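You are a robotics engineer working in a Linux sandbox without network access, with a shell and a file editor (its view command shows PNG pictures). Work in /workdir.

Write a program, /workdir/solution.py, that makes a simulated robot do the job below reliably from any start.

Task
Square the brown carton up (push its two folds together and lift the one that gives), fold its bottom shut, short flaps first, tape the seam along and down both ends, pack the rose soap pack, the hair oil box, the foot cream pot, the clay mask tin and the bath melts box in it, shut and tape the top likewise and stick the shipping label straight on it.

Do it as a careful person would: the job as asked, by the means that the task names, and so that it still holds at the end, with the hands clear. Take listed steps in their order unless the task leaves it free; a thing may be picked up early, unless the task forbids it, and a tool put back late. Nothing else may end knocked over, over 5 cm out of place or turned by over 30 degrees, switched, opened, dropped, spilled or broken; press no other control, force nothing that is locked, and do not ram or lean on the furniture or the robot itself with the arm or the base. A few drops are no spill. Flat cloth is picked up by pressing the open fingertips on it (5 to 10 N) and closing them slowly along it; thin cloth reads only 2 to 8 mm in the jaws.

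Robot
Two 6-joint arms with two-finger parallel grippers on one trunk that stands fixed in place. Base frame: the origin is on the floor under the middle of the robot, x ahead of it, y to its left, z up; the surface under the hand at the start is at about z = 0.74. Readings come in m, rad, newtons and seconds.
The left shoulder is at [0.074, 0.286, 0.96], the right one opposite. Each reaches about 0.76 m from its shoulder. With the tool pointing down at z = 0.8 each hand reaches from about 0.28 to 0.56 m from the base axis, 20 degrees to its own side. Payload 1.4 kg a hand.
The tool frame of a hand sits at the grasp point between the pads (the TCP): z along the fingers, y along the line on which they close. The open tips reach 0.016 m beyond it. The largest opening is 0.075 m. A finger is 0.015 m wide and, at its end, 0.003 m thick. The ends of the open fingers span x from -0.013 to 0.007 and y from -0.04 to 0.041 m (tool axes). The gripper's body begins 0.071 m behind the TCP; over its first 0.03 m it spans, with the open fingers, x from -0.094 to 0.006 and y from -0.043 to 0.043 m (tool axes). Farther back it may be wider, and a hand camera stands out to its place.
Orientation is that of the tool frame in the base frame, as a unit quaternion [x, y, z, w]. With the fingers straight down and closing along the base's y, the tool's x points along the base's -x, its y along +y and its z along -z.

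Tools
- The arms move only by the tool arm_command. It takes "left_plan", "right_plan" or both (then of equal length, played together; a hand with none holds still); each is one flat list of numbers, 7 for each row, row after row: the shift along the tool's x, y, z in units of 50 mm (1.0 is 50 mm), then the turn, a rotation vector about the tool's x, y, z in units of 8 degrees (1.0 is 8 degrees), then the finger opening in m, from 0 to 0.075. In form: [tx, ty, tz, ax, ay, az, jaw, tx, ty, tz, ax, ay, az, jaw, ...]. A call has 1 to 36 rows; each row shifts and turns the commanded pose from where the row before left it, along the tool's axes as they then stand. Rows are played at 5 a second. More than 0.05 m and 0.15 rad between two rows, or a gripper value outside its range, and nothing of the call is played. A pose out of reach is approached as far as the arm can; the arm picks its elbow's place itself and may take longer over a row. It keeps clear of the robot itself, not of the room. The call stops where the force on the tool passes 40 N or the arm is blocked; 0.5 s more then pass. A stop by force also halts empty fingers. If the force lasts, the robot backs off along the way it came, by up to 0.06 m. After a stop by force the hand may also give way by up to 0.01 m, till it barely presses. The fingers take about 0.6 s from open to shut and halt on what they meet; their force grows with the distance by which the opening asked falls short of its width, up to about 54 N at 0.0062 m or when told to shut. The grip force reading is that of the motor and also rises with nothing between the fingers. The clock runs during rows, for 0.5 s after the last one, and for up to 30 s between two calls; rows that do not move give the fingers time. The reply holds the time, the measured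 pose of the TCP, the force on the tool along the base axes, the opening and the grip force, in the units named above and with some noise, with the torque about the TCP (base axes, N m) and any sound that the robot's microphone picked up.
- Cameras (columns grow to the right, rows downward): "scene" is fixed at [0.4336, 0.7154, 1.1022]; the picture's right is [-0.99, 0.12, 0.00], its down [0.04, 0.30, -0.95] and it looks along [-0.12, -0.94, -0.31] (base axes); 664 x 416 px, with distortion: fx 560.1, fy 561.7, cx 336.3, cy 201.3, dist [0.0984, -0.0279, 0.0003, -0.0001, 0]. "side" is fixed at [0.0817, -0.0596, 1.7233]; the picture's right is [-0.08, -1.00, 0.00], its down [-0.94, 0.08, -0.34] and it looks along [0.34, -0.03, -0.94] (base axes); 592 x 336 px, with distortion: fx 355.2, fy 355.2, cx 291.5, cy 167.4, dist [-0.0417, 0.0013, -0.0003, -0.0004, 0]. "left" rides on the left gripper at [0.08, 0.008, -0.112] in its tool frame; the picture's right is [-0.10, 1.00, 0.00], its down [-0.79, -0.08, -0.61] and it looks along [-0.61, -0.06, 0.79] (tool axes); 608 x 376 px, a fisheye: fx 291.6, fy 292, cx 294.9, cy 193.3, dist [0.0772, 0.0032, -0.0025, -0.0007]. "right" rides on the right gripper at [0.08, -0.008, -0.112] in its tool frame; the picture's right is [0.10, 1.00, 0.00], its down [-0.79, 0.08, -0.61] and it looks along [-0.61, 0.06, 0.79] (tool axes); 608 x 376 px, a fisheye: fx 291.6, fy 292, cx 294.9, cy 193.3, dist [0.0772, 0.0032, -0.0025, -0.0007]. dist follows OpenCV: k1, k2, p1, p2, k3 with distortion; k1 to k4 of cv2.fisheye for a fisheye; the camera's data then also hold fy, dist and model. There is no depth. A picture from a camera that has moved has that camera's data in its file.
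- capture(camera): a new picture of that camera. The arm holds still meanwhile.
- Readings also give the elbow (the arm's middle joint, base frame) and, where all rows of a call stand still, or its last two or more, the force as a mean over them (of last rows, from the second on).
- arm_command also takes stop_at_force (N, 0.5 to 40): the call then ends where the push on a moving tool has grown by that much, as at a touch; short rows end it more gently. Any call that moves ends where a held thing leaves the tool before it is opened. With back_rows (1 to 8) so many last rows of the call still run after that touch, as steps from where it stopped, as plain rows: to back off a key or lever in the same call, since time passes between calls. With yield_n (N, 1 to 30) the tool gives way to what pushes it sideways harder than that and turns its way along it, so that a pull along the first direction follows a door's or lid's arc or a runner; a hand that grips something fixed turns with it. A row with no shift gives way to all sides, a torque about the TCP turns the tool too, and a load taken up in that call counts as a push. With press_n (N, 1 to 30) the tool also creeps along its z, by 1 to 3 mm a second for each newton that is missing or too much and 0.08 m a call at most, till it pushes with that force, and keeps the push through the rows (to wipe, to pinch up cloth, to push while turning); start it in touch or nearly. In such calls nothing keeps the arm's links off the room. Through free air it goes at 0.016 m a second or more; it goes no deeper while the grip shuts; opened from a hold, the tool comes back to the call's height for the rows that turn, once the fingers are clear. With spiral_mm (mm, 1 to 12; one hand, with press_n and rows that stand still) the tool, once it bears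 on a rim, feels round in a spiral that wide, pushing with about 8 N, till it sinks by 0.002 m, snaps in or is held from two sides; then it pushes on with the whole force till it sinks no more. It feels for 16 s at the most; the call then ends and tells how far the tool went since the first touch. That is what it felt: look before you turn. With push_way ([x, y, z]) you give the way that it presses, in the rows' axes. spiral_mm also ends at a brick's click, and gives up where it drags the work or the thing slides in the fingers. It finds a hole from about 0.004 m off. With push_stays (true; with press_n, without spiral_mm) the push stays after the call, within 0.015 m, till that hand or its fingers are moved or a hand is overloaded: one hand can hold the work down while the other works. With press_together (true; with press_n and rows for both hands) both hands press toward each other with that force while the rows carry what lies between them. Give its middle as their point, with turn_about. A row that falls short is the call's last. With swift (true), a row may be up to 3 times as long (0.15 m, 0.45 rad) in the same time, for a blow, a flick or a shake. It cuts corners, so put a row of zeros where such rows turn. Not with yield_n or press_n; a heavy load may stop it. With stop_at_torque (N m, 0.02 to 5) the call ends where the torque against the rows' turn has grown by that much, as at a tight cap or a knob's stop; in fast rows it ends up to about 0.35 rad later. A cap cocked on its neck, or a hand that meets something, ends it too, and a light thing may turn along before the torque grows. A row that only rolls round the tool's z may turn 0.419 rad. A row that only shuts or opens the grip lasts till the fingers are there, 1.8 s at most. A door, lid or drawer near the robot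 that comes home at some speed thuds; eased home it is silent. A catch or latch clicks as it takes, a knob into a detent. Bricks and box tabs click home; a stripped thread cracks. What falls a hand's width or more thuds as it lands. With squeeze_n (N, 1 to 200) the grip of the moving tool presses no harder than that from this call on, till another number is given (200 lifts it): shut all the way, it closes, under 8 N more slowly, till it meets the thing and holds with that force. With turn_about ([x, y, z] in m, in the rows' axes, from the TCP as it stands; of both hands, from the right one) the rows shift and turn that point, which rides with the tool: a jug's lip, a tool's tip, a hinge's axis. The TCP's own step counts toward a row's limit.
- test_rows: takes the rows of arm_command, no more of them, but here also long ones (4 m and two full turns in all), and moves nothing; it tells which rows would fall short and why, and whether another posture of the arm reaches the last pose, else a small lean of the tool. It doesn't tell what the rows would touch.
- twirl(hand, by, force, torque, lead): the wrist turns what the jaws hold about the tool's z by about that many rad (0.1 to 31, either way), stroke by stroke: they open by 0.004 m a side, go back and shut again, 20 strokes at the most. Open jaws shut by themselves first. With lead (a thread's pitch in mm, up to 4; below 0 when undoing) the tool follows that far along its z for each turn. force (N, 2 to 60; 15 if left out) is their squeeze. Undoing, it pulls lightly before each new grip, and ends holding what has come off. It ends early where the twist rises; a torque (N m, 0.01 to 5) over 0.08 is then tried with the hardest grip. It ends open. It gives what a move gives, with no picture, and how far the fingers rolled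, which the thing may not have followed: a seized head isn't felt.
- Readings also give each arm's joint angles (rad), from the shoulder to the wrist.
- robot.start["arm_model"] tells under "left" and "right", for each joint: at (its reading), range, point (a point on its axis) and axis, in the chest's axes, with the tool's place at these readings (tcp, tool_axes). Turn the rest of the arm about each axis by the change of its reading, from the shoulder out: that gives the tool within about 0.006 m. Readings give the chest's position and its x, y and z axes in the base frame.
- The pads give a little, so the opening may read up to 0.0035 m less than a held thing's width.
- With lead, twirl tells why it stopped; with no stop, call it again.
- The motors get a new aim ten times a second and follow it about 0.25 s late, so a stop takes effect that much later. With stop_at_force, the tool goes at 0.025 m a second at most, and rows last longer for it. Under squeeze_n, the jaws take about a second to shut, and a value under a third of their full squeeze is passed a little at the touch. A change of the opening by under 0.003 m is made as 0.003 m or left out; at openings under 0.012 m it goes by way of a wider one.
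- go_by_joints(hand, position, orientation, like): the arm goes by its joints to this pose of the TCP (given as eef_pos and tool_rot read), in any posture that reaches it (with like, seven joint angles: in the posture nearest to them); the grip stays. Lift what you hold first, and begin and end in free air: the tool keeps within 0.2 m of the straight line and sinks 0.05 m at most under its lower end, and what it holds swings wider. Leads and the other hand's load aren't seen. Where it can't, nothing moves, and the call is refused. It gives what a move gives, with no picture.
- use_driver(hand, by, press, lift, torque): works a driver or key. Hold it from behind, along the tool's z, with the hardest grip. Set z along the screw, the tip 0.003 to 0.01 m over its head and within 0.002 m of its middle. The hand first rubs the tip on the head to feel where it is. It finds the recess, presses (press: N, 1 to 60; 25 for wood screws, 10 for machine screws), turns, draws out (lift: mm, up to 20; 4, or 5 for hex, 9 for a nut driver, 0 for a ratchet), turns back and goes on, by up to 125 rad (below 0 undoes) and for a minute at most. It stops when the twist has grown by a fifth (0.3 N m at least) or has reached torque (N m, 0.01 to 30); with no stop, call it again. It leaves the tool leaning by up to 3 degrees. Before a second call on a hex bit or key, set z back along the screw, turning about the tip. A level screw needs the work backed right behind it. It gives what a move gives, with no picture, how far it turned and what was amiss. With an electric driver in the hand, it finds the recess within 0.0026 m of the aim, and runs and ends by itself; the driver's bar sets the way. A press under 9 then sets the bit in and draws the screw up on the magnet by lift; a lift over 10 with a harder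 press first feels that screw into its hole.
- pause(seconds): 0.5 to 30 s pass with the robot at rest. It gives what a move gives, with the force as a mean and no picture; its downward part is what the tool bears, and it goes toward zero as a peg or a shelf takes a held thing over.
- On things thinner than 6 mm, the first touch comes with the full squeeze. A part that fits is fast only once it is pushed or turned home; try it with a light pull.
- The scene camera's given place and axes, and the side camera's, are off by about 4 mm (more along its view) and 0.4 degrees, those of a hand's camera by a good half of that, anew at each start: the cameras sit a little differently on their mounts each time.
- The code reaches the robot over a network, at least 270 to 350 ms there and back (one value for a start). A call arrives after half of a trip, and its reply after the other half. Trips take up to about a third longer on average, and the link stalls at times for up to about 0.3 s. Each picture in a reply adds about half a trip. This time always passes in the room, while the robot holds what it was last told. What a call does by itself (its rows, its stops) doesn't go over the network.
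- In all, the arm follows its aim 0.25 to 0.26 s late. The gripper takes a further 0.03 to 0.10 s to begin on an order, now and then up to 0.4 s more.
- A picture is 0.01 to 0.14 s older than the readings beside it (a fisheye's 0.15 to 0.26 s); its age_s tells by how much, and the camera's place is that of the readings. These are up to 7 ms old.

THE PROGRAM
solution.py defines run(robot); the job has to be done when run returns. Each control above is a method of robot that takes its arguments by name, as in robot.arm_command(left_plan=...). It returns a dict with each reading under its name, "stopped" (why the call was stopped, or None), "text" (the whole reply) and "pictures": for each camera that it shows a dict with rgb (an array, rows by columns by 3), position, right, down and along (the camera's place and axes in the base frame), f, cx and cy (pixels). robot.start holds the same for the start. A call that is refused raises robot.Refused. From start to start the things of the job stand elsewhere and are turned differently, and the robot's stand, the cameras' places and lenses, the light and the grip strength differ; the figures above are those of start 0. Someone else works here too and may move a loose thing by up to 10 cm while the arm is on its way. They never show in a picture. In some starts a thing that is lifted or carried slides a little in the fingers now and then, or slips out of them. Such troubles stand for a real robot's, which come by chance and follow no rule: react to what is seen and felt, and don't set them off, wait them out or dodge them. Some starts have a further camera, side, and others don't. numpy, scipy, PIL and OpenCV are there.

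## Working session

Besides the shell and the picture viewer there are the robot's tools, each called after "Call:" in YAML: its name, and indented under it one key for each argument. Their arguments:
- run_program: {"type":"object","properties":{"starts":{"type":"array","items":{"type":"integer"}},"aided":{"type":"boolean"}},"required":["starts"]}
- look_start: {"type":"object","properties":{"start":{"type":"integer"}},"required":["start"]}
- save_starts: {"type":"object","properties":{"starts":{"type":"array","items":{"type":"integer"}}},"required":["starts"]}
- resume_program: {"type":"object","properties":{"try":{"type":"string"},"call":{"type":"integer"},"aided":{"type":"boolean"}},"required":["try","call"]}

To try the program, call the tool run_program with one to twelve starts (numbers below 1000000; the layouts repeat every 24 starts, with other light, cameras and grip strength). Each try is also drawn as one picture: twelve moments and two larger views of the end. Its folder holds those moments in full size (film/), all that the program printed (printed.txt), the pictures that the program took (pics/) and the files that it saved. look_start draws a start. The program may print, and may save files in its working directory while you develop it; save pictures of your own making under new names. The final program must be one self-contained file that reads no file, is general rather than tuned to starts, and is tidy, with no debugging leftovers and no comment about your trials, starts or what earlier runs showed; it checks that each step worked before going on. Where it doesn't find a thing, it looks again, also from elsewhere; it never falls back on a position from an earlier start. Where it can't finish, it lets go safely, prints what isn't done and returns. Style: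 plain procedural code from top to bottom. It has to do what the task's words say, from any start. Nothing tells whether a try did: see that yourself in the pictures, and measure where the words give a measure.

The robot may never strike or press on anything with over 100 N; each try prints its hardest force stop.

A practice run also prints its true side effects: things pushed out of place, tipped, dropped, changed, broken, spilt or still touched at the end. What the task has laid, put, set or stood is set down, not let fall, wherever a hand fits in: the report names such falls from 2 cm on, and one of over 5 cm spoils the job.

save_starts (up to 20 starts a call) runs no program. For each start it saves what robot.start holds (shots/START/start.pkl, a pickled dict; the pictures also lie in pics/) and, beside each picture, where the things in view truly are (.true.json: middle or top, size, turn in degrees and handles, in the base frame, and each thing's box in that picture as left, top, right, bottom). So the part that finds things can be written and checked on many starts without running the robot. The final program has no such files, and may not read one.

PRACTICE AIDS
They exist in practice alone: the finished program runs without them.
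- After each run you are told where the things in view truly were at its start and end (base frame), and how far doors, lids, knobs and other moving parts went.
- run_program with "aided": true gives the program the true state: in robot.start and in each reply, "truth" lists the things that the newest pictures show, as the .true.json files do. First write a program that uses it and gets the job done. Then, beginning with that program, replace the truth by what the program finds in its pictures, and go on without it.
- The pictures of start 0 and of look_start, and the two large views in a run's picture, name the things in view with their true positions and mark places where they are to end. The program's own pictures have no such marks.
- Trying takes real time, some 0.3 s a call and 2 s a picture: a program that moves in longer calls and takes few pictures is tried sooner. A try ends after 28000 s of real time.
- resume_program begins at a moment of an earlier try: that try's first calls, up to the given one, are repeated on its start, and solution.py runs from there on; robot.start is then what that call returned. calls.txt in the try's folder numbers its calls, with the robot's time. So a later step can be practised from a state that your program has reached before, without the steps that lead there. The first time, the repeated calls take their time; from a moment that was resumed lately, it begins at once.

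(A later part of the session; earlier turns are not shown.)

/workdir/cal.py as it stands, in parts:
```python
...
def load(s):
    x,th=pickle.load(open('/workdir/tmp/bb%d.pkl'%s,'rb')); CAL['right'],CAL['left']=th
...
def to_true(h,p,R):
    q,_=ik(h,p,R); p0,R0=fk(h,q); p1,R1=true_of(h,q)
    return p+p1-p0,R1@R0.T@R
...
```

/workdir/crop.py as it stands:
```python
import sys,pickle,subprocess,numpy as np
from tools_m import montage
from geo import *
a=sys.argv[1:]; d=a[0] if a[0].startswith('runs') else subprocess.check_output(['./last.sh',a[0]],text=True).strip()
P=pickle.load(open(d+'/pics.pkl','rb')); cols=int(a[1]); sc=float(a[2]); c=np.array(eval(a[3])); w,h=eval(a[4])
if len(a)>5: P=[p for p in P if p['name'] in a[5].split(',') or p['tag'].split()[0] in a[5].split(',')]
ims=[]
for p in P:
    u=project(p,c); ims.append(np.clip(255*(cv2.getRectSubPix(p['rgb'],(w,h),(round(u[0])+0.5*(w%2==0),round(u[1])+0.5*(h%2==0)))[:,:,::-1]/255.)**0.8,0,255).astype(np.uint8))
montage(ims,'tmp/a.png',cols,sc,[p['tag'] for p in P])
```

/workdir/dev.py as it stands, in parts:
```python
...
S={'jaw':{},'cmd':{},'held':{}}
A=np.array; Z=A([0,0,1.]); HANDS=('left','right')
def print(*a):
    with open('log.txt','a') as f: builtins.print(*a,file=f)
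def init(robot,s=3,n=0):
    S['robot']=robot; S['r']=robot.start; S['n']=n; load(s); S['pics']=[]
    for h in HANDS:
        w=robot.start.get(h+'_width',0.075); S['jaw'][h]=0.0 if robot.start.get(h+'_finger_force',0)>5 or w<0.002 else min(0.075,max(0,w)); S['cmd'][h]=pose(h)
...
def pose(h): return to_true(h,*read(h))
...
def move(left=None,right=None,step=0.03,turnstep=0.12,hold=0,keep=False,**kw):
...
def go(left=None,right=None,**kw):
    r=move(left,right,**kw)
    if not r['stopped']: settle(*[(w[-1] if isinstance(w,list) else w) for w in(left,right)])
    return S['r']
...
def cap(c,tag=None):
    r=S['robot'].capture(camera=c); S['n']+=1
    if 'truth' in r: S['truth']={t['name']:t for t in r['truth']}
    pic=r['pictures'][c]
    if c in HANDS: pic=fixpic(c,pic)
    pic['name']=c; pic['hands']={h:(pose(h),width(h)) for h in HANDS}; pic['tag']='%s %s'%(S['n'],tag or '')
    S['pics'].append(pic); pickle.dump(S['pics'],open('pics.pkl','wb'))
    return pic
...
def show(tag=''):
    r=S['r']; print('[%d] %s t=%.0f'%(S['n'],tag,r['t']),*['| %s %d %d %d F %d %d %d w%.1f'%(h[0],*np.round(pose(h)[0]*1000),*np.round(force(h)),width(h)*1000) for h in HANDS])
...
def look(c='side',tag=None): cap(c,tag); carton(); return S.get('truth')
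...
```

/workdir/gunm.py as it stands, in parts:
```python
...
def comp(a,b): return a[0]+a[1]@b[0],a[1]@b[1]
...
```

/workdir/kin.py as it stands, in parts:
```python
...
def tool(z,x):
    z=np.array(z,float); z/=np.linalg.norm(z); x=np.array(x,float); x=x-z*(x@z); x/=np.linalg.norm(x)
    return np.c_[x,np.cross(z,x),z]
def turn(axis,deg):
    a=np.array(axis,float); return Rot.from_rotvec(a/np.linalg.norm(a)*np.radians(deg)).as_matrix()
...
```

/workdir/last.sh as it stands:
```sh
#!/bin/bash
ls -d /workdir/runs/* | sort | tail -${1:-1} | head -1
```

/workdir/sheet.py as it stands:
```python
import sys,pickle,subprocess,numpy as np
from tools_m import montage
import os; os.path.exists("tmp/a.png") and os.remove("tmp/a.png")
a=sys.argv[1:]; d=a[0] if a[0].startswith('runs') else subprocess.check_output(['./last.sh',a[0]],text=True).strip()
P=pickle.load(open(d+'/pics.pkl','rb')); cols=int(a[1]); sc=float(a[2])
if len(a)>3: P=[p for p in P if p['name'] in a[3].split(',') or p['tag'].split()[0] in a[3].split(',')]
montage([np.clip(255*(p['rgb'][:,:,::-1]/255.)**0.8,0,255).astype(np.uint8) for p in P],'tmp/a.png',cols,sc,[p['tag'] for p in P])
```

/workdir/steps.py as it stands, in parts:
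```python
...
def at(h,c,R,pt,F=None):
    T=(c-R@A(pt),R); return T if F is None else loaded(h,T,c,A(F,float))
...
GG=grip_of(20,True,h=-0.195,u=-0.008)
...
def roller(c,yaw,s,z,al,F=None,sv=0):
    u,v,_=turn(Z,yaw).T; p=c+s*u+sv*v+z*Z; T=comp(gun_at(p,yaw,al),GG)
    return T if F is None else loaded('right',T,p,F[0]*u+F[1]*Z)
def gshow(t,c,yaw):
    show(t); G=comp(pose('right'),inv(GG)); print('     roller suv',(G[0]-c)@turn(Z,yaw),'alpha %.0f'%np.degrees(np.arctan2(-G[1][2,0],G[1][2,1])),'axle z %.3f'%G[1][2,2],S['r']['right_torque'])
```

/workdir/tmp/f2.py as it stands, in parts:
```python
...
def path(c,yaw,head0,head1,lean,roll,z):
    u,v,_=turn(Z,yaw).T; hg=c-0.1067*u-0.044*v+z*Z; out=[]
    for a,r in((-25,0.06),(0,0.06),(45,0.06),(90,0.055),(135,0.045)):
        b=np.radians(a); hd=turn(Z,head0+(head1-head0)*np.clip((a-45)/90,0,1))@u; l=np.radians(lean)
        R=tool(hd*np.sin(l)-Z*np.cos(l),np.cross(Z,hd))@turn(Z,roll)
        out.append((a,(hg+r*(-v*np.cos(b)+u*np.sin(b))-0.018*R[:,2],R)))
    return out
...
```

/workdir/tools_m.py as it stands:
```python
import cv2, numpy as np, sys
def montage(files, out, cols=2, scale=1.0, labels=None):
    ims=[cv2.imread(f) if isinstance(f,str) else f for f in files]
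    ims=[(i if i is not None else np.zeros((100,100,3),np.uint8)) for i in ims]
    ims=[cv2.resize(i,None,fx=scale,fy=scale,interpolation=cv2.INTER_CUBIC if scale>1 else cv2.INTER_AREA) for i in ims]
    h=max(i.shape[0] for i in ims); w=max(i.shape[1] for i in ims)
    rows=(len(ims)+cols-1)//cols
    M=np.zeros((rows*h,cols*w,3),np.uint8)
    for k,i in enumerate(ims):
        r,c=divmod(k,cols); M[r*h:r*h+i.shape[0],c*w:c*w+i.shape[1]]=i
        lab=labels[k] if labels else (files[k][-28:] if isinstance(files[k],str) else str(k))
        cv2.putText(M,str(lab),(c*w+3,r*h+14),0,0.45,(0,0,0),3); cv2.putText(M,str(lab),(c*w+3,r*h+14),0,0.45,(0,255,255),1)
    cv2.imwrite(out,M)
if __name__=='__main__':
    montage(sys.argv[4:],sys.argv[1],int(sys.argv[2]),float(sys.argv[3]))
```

```bash
cd /workdir; cat $(./last.sh)/log.txt; python3 sheet.py 1 3 0.9 
```

```text
[271] gripped t=354 | l 329 -98 920 F 0 0 17 w49.6 | r 375 -481 763 F 0 0 1 w21.7
   carton [0.317, -0.217, 0.864] -56.0 90 bB=90 fB=90 lB=90 rB=90 lT=0 bW=90 lW=89
   box [ 0.379 -0.173  0.864] -56.0
   SOUND ['heard: rip']
   SOUND ['heard: snap']
[280] near t=370 | l 329 -98 920 F 0 0 16 w49.6 | r 497 -333 1054 F 0 0 -2 w21.7
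     roller suv [0.142 0.    0.865] alpha 97 axle z -0.000 [0.04, 0.08, -0.06]
   carton [0.317, -0.217, 0.864] -56.0 90 bB=90 fB=90 lB=90 rB=90 lT=0 bW=90 lW=89
{'name': 'teal tape gun', 'centre': [0.497, -0.349, 1.0], 'size': [0.307, 0.125, 0.058], 'yaw': 129.0, 'tilt': 90, 'foot_top_z': [0.84, 1.16], 'handles': [[0.494, -0.344, 1.095]]}
   SOUND ['heard: rip']
[283] press t=374 | l 331 -99 920 F -1 1 17 w49.6 | r 487 -312 1054 F 6 -7 -3 w21.7
     roller suv [0.111 0.006 0.867] alpha 99 axle z -0.018 [-0.81, -0.51, 0.12]
   carton [0.317, -0.217, 0.864] -56.0 90 bB=90 fB=90 lB=90 rB=90 lT=0 bW=90 lW=89
t: 377.4
left_eef_pos: [0.3316, -0.1037, 0.9228]
left_tool_rot: [0.407, 0.786, -0.227, 0.407]
left_force: [0.5, -1.2, 16.9]
left_mean force: [0.34, -0.53, 16.69]
left_torque: [-0.13, -0.07, 0.0]
left_width: 0.0496
left_finger_force: 0.0
left_joint angles: [0.972, 0.272, 0.0, 2.032, -0.133, 1.559, 0.023]
left_elbow: [0.1111, 0.225, 1.2138]
right_eef_pos: [0.4946, -0.3126, 1.0405]
right_tool_rot: [-0.178, 0.805, 0.255, 0.505]
right_force: [5.4, -6.1, -4.2]
right_mean force: [5.73, -6.66, -3.33]
right_torque: [-0.75, -0.57, 0.08]
right_width: 0.0217
right_finger_force: 52.9
right_joint angles: [-0.318, 0.082, 0.0, 1.888, 0.222, 0.665, -0.264]
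right_elbow: [0.0991, -0.313, 1.2229]
chest position: [0.0001, -0.0001, 0.96]
chest axes: [[1.0, 0.0, 0.0001], [0.0, 1.0, 0.0001], [-0.0001, -0.0001, 1.0]]
stops so far: 3, the hardest at 60 N
   SOUND ['heard: rip']
[286] up t=379 | l 331 -99 921 F 0 0 17 w49.6 | r 486 -310 1076 F 3 -3 -7 w21.7
     roller suv [0.106 0.008 0.889] alpha 100 axle z -0.025 [-0.74, -0.56, -0.01]
   SOUND ['heard: rip']
[287] up t=380 | l 331 -99 921 F -1 1 18 w49.6 | r 485 -310 1095 F 4 -4 -6 w21.7
     roller suv [0.104 0.007 0.909] alpha 101 axle z -0.022 [-0.66, -0.64, -0.05]
[288] up t=382 | l 331 -99 921 F 0 1 18 w49.6 | r 483 -309 1105 F 3 -4 -7 w21.7
     roller suv [0.102 0.006 0.919] alpha 101 axle z -0.025 [-0.68, -0.56, -0.02]
   SOUND ['heard: rip']
[289] round t=384 | l 331 -99 920 F -1 -1 17 w49.6 | r 461 -291 1111 F 3 -2 -1 w21.7
     roller suv [ 0.113 -0.007  0.916] alpha 89 axle z 0.009 [-0.03, -0.08, 0.0]
   carton [0.317, -0.217, 0.864] -56.0 90 bB=90 fB=90 lB=90 rB=90 lT=0 bW=90 lW=89
[291] along t=387 | l 331 -98 920 F -1 1 16 w49.6 | r 432 -246 1115 F 6 -5 2 w21.7
     roller suv [ 0.104 -0.006  0.918] alpha 76 axle z 0.006 [-0.66, -0.66, 0.07]
   carton [0.317, -0.217, 0.864] -56.0 90 bB=90 fB=90 lB=90 rB=90 lT=0 bW=90 lW=89
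   SOUND ['heard: rip']
[293] along t=389 | l 331 -98 920 F 0 1 16 w49.6 | r 411 -209 1120 F 1 -1 9 w21.7
     roller suv [0.049 0.003 0.922] alpha 80 axle z -0.022 [-0.34, 0.05, 0.01]
   carton [0.317, -0.217, 0.864] -56.0 90 bB=90 fB=90 lB=90 rB=90 lT=0 bW=90 lW=89
   SOUND ['heard: rip']
[295] along t=391 | l 331 -98 920 F 0 0 16 w49.6 | r 392 -182 1120 F 2 -2 8 w21.7
     roller suv [0.016 0.005 0.922] alpha 80 axle z -0.034 [-0.32, 0.13, 0.04]
   carton [0.317, -0.217, 0.864] -56.0 90 bB=90 fB=90 lB=90 rB=90 lT=0 bW=90 lW=89
```

View /workdir/tmp/a.png

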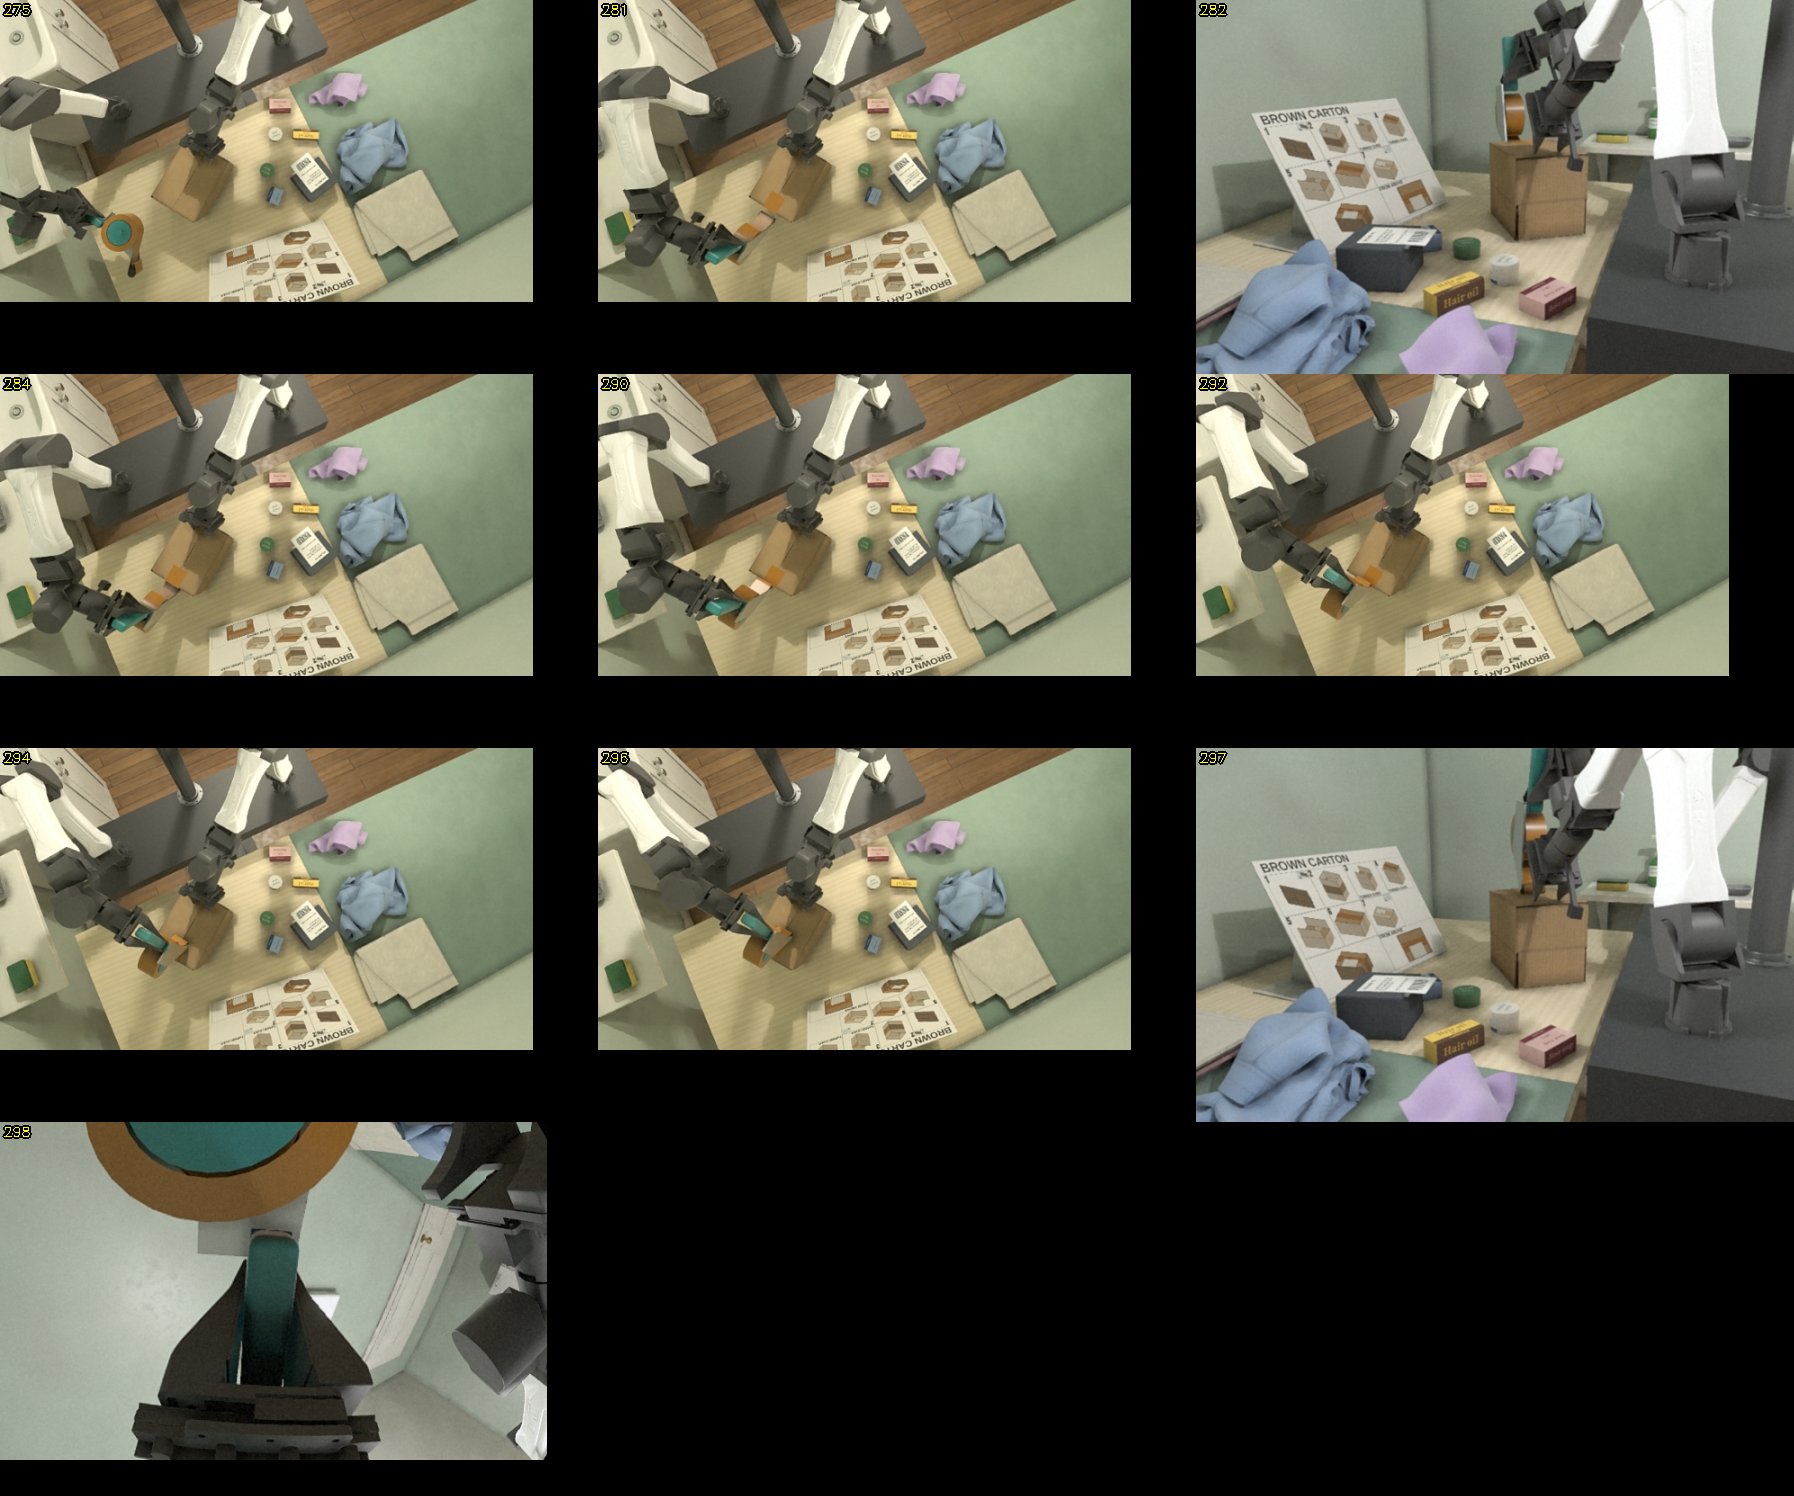

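```bash
cd /workdir; python3 crop.py 1 4 4 0.42,-0.23,0.92 110,100 side; cp tmp/a.png tmp/b.png; awk '{print $1,$2,$4}' runs/043_start3/calls.txt | sed -n 270,283p | tr '\n' ';'; cat > tmp/t.py <<'E'
import sys; sys.path.insert(0,'/workdir')
from steps import *
from builtins import print
load(3); st,calls=pickle.load(open('runs/043_start3/calls.pkl','rb')); c=A([0.379,-0.173,0]); yaw=-56
prev=st
for kw,r in calls:
    if 'heard' in r['text'] and r['t']<372:
        p,R=A(prev['right_eef_pos']),Rot.from_quat(prev['right_tool_rot']).as_matrix()
        print([l for l in r['text'].split('\n') if 'heard' in l],r['t'])
        for row in np.reshape(kw['right_plan'],(-1,7)):
            p=p+R@row[:3]*0.05; R=R@Rot.from_rotvec(row[3:6]*np.radians(8)).as_matrix(); G=comp(to_true('right',p,R),inv(GG))
            print((G[0]-c)@turn(Z,yaw),'h',G[1][:,0]@turn(Z,yaw),'n',G[1][:,1]@turn(Z,yaw))
    prev=r
E
python3 tmp/t.py
```

```text
270 353.1 arm_command;271 354.5 arm_command;272 356.6 arm_command;273 357.6 arm_command;274 358.6 arm_command;275 359.0 capture;276 365.2 arm_command;277 366.2 arm_command;278 367.3 arm_command;279 368.8 arm_command;280 369.9 arm_command;281 370.2 capture;282 370.7 capture;283 374.1 arm_command;['heard: rip'] 365.2
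[0.287 0.027 0.935] h [0.05  0.999 0.018] n [-0.997  0.051 -0.051]
[0.261 0.041 0.948] h [-0.068  0.997  0.034] n [-0.99  -0.063 -0.122]
[0.234 0.051 0.959] h [-0.184  0.982  0.039] n [-0.965 -0.173 -0.196]
[0.206 0.059 0.968] h [-0.298  0.954  0.033] n [-0.922 -0.278 -0.271]
[0.178 0.063 0.974] h [-0.406  0.914  0.017] n [-0.861 -0.376 -0.344]
[0.152 0.064 0.978] h [-0.506  0.863 -0.01 ] n [-0.783 -0.464 -0.414]
[0.127 0.062 0.98 ] h [-0.596  0.802 -0.047] n [-0.691 -0.541 -0.479]
[0.103 0.058 0.979] h [-0.674  0.733 -0.094] n [-0.585 -0.607 -0.538]
[0.082 0.051 0.977] h [-0.739  0.657 -0.149] n [-0.468 -0.659 -0.588]
[0.064 0.043 0.972] h [-0.788  0.578 -0.212] n [-0.342 -0.698 -0.63 ]
[0.049 0.034 0.965] h [-0.822  0.495 -0.281] n [-0.209 -0.722 -0.66 ]
[0.037 0.024 0.958] h [-0.839  0.412 -0.355] n [-0.072 -0.731 -0.679]
[0.029 0.014 0.949] h [-0.839  0.331 -0.432] n [ 0.066 -0.726 -0.685]
[0.024 0.004 0.94 ] h [-0.822  0.252 -0.511] n [ 0.204 -0.707 -0.677]
[ 0.023 -0.006  0.93 ] h [-0.788  0.18  -0.589] n [ 0.337 -0.675 -0.656]
[ 0.026 -0.014  0.921] h [-0.738  0.114 -0.666] n [ 0.463 -0.632 -0.622]
[ 0.032 -0.021  0.912] h [-0.672  0.056 -0.738] n [ 0.581 -0.577 -0.574]
[ 0.041 -0.027  0.904] h [-0.594  0.009 -0.805] n [ 0.687 -0.515 -0.513]
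[ 0.053 -0.03   0.898] h [-0.503 -0.028 -0.864] n [ 0.78  -0.445 -0.44 ]
[ 0.068 -0.031  0.894] h [-0.402 -0.053 -0.914] n [ 0.858 -0.37  -0.356]
[ 0.084 -0.03   0.892] h [-0.293 -0.066 -0.954] n [ 0.919 -0.293 -0.263]
[ 0.102 -0.026  0.893] h [-0.179 -0.067 -0.982] n [ 0.963 -0.215 -0.161]
[ 0.121 -0.02   0.897] h [-0.061 -0.056 -0.997] n [ 0.989 -0.139 -0.053]
[ 0.141 -0.011  0.904] h [ 0.057 -0.033 -0.998] n [ 0.996 -0.067  0.059]
[ 0.16  -0.     0.914] h [ 0.174 -0.    -0.985] n [ 0.985 -0.     0.174]
['heard: snap'] 368.8
[ 0.158 -0.     0.896] h [ 0.092  0.001 -0.996] n [0.996 0.001 0.092]
[ 0.149 -0.     0.879] h [-0.015  0.    -1.   ] n [ 1.     0.001 -0.015]
[ 0.14  -0.     0.864] h [-0.122  0.    -0.993] n [ 0.993  0.    -0.122]
```

View /workdir/tmp/b.png

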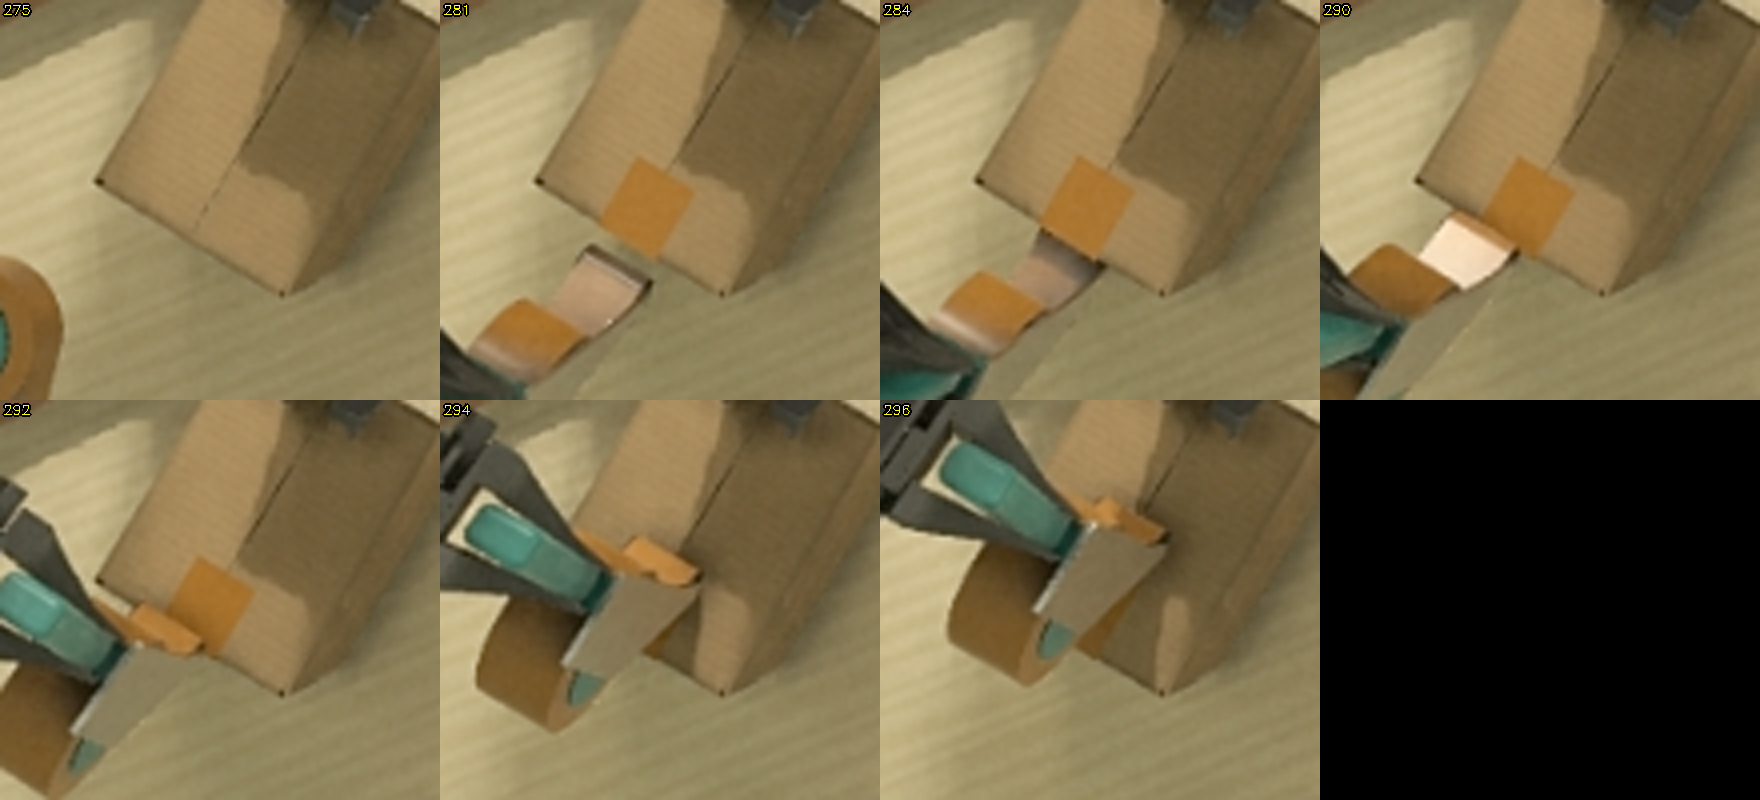

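```bash
cd /workdir; cat >> steps.py <<'E'
def side_hold(c,yaw,top,dz=0,F=0,s=0.0,sv=0.058,a=0.8,b=0.7):
    u,v,_=turn(Z,yaw).T; R=tool(-Z+a*u-b*v,-u)
    return at('left',c+s*u+sv*v+(top+dz)*Z,R,[0.005,0,0.016],-F*Z)
E
cat > solution.py <<'E'
import sys; sys.path.insert(0,'/workdir')
from steps import *
def run(robot):
    init(robot,n=298); top=0.914; c=A([0.379,-0.173,0]); yaw=-56; u,v,_=turn(Z,yaw).T; S['held']['right']=put(GUN_BALLS,inv(GG))
    Rl=lambda *a:roller(c,yaw,*a); S['cmd']['right']=Rl(0.02,top+0.012,80,(-2,-8))
    T=pose('left'); move(left=(T[0]+0.03*Z,T[1])); look()
    go(left=[side_hold(c,yaw,top,0.03,s=-0.08,sv=0.07)+(0,),side_hold(c,yaw,top,0.015)]); move(left=side_hold(c,yaw,top,0,15),keep=True); show('held'); look()
    for s,al in((-0.02,70),(-0.06,60),(-0.1085,50)):
        move(right=Rl(s,top+0.012,al,(-2,-8)),step=0.01,keep=True); gshow('along',c,yaw); look()
    move(right=[Rl(-0.1085-0.012*np.sin(b),top+0.012*np.cos(b),50-10*b,(6*np.sin(b),-6*np.cos(b))) for b in(0.5,1,1.57)],step=0.007,keep=True); gshow('round',c,yaw); look(); cap('scene')
    for z in(-0.02,-0.04,-0.06):
        move(right=Rl(-0.1205,top+z,30,(6,-2)),step=0.007,keep=True); gshow('down',c,yaw); cap('scene')
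    for d,al in((0.0,40),(0.01,50),(0.02,60),(0.03,70),(0.05,70)):
        move(right=Rl(-0.1205-d,top-0.06,al),step=0.007,keep=True); gshow('cut',c,yaw); cap('scene')
    look()
E
```

```text
(no output)
```

Call:
resume_program:
  try: "043_start3"
  call: 298
  aided: true

```text
start 3: the program ran to its end; ended at 431 s after 33 calls; force stops 0; side effects: order carton back bottom is still touched; order gun is still touched; picture: runs/044_start3/film.png
truly, at the start (base frame, m): brown carton middle [0.375, -0.105, 0.742], turned -90.0 degrees; rose soap pack middle [0.257, 0.204, 0.754], turned 66.0 degrees; brown carton inside top [0.333, -0.105, 0.818], turned -90.0 degrees; hair oil box middle [0.394, 0.24, 0.757], turned -119.0 degrees; foot cream pot middle [0.347, 0.14, 0.759], turned 87.0 degrees; clay mask tin middle [0.451, 0.057, 0.754], turned 37.0 degrees; bath melts box middle [0.544, 0.042, 0.758], turned -46.0 degrees; shipping label middle [0.522, 0.182, 0.815], turned -78.0 degrees; purple face cloth middle [0.302, 0.435, 0.768], its own corners [[0.325, 0.547, 0.743], [0.36, 0.43, 0.745], [0.268, 0.32, 0.743], [0.366, 0.452, 0.786]], 21% lying open; brown carton left bottom flap middle [0.293, -0.075, 0.748], turned to 0.0 degrees (shut 90.0, open 0.0); brown carton front bottom flap middle [0.289, -0.105, 0.742], turned to 0.0 degrees (shut 90.0, open 0.0); brown carton left wall middle [0.375, -0.075, 0.748], turned to 2.0 degrees (shut 90.0, open 0.0); brown carton back bottom flap middle [0.289, -0.255, 0.751], turned to 0.0 degrees (shut 90.0, open 0.0); brown carton left top flap middle [0.457, -0.075, 0.748], turned to 0.0 degrees (shut 90.0, open 0.0); brown carton back wall middle [0.375, -0.255, 0.751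], turned to 178.0 degrees (shut 90.0, open 0.0); brown carton front top flap middle [0.461, -0.105, 0.742], turned to 0.0 degrees (shut 90.0, open 0.0)
truly, at the end (base frame, m): brown carton middle [0.333, -0.252, 0.864], turned -67.0 degrees; rose soap pack middle [0.257, 0.204, 0.754], turned 66.0 degrees; brown carton inside top [0.404, -0.222, 0.906], turned -67.0 degrees; hair oil box middle [0.394, 0.24, 0.757], turned -119.0 degrees; foot cream pot middle [0.347, 0.14, 0.759], turned 87.0 degrees; clay mask tin middle [0.451, 0.057, 0.754], turned 37.0 degrees; bath melts box middle [0.544, 0.042, 0.758], turned -46.0 degrees; shipping label middle [0.522, 0.182, 0.815], turned -78.0 degrees; brown carton back bottom flap middle [0.44, -0.208, 0.912], turned to 90.3 degrees (shut 90.0, open 0.0); brown carton left bottom flap middle [0.377, -0.159, 0.908], turned to 90.0 degrees (shut 90.0, open 0.0); teal tape gun middle [0.284, -0.038, 0.995], turned -45.0 degrees; brown carton back wall middle [0.475, -0.193, 0.864], turned to 90.4 degrees (shut 90.0, open 0.0); brown carton left wall middle [0.363, -0.124, 0.864], turned to 89.6 degrees (shut 90.0, open 0.0); brown carton front bottom flap middle [0.369, -0.237, 0.912], turned to 90.2 degrees (shut 90.0, open 0.0); brown carton right bottom flap middle [0.431, -0.286, 0.908], turned to 90.0 degrees (shut 90.0, open 0.0); brown carton back top flap middle [0.475, -0.193, 0.778], turned to -0.1 degrees (shut 90.0, open 0.0)
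truly, parts that move: brown carton left bottom flap turns from 90 (shut) to 0 (open) degrees: 0 at the start, 0 to 90 on the way, 90 at the end; brown carton front bottom flap turns from 90 (shut) to 0 (open) degrees: 0 at the start, 0 to 90.3 on the way, 90.2 at the end; brown carton left wall turns from 90 (shut) to 0 (open) degrees: 2 at the start, 2 to 89.7 on the way, 89.6 at the end; brown carton back bottom flap turns from 90 (shut) to 0 (open) degrees: 0 at the start, 0 to 90.3 on the way, 90.3 at the end; brown carton left top flap turns from 90 (shut) to 0 (open) degrees: 0 at the start, 0 to 0 on the way, -0 at the end; brown carton back wall turns from 90 (shut) to 0 (open) degrees: 178 at the start, 90.3 to 178 on the way, 90.4 at the end; brown carton front top flap turns from 90 (shut) to 0 (open) degrees: 0 at the start, 0 to 0 on the way, 0 at the end; brown carton right bottom flap turns from 90 (shut) to 0 (open) degrees: 90 at the start, 90 to 90 on the way, 90 at the end
```

```bash
cd /workdir; cat $(./last.sh)/log.txt; python3 crop.py 1 6 2 0.33,-0.11,0.90 150,170
```

```text
   carton [0.316, -0.217, 0.864] -56.0 90 bB=90 fB=90 lB=90 rB=90 lT=0 bW=90 lW=89
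   SOUND ['heard: rip, rip']
   SOUND ['heard: rip']
[304] held t=401 | l 442 -135 921 F -1 4 22 w0.0 | r 391 -181 1121 F 1 0 6 w21.7
   carton [0.333, -0.252, 0.864] -67.0 90 bB=90 fB=90 lB=90 rB=90 bT=0 bW=90 lW=89
   SOUND ['heard: rip, rip']
[306] along t=404 | l 442 -134 921 F -2 4 21 w0.0 | r 350 -116 1119 F 0 0 9 w21.7
     roller suv [-0.036  0.012  0.923] alpha 72 axle z -0.056 [-0.3, 0.21, 0.01]
   carton [0.333, -0.252, 0.864] -67.0 90 bB=90 fB=90 lB=90 rB=90 bT=0 bW=90 lW=89
   SOUND ['heard: snap']
[308] along t=406 | l 442 -134 921 F -1 4 21 w0.0 | r 297 -60 1079 F 1 0 -3 w21.7
     roller suv [-0.084 -0.018  0.889] alpha 64 axle z 0.046 [0.12, 0.09, -0.02]
   carton [0.333, -0.252, 0.864] -67.0 90 bB=90 fB=90 lB=90 rB=90 bT=0 bW=90 lW=89
[310] along t=410 | l 442 -134 921 F -2 4 21 w0.0 | r 252 16 1067 F 0 -3 -6 w21.7
     roller suv [-0.155  0.     0.882] alpha 59 axle z -0.011 [0.15, 0.2, 0.02]
   carton [0.333, -0.252, 0.864] -67.0 90 bB=90 fB=90 lB=90 rB=90 bT=0 bW=90 lW=89
   CLOSE hands 0.010
[312] round t=413 | l 442 -135 921 F -2 4 21 w0.0 | r 241 28 1044 F 0 -1 -4 w21.7
     roller suv [-0.079 -0.007  0.933] alpha 24 axle z -0.005 [0.23, 0.18, 0.04]
   carton [0.333, -0.252, 0.864] -67.0 90 bB=90 fB=90 lB=90 rB=90 bT=0 bW=90 lW=89
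   CLOSE hands 0.003
[315] down t=416 | l 442 -135 921 F -2 3 21 w0.0 | r 238 40 1011 F 0 0 -1 w21.7
     roller suv [-0.09  -0.002  0.903] alpha 23 axle z -0.022 [0.29, 0.16, 0.07]
   CLOSE hands 0.005
[317] down t=418 | l 442 -135 921 F -2 4 20 w0.0 | r 239 39 992 F -1 0 -2 w21.7
     roller suv [-0.088 -0.002  0.885] alpha 23 axle z -0.025 [0.28, 0.19, 0.0]
[319] down t=420 | l 442 -135 921 F -2 4 20 w0.0 | r 239 40 972 F -1 0 -2 w21.7
     roller suv [-0.088 -0.001  0.865] alpha 23 axle z -0.025 [0.27, 0.12, 0.02]
[321] cut t=422 | l 442 -135 921 F -3 4 20 w0.0 | r 247 34 1000 F 0 2 -6 w21.7
     roller suv [-0.115  0.013  0.852] alpha 39 axle z -0.069 [0.28, 0.14, -0.01]
[323] cut t=424 | l 442 -135 921 F -3 4 21 w0.0 | r 256 19 1017 F 0 2 -4 w21.7
     roller suv [-0.124  0.011  0.848] alpha 48 axle z -0.060 [0.22, 0.08, -0.03]
[325] cut t=426 | l 442 -135 921 F -2 4 20 w0.0 | r 266 1 1033 F 0 3 -5 w21.7
     roller suv [-0.133  0.007  0.85 ] alpha 58 axle z -0.051 [0.23, 0.08, -0.01]
[327] cut t=428 | l 442 -135 921 F -2 4 21 w0.0 | r 280 -19 1042 F 0 3 -3 w21.7
     roller suv [-0.139  0.005  0.849] alpha 67 axle z -0.040 [0.18, 0.04, -0.06]
[329] cut t=430 | l 442 -135 921 F -2 5 21 w0.0 | r 266 -2 1039 F 0 -2 -5 w21.7
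     roller suv [-0.163  0.002  0.845] alpha 68 axle z -0.027 [0.2, 0.07, 0.09]
   carton [0.333, -0.252, 0.864] -67.0 90 bB=90 fB=90 lB=90 rB=90 bT=0 bW=90 lW=89
```

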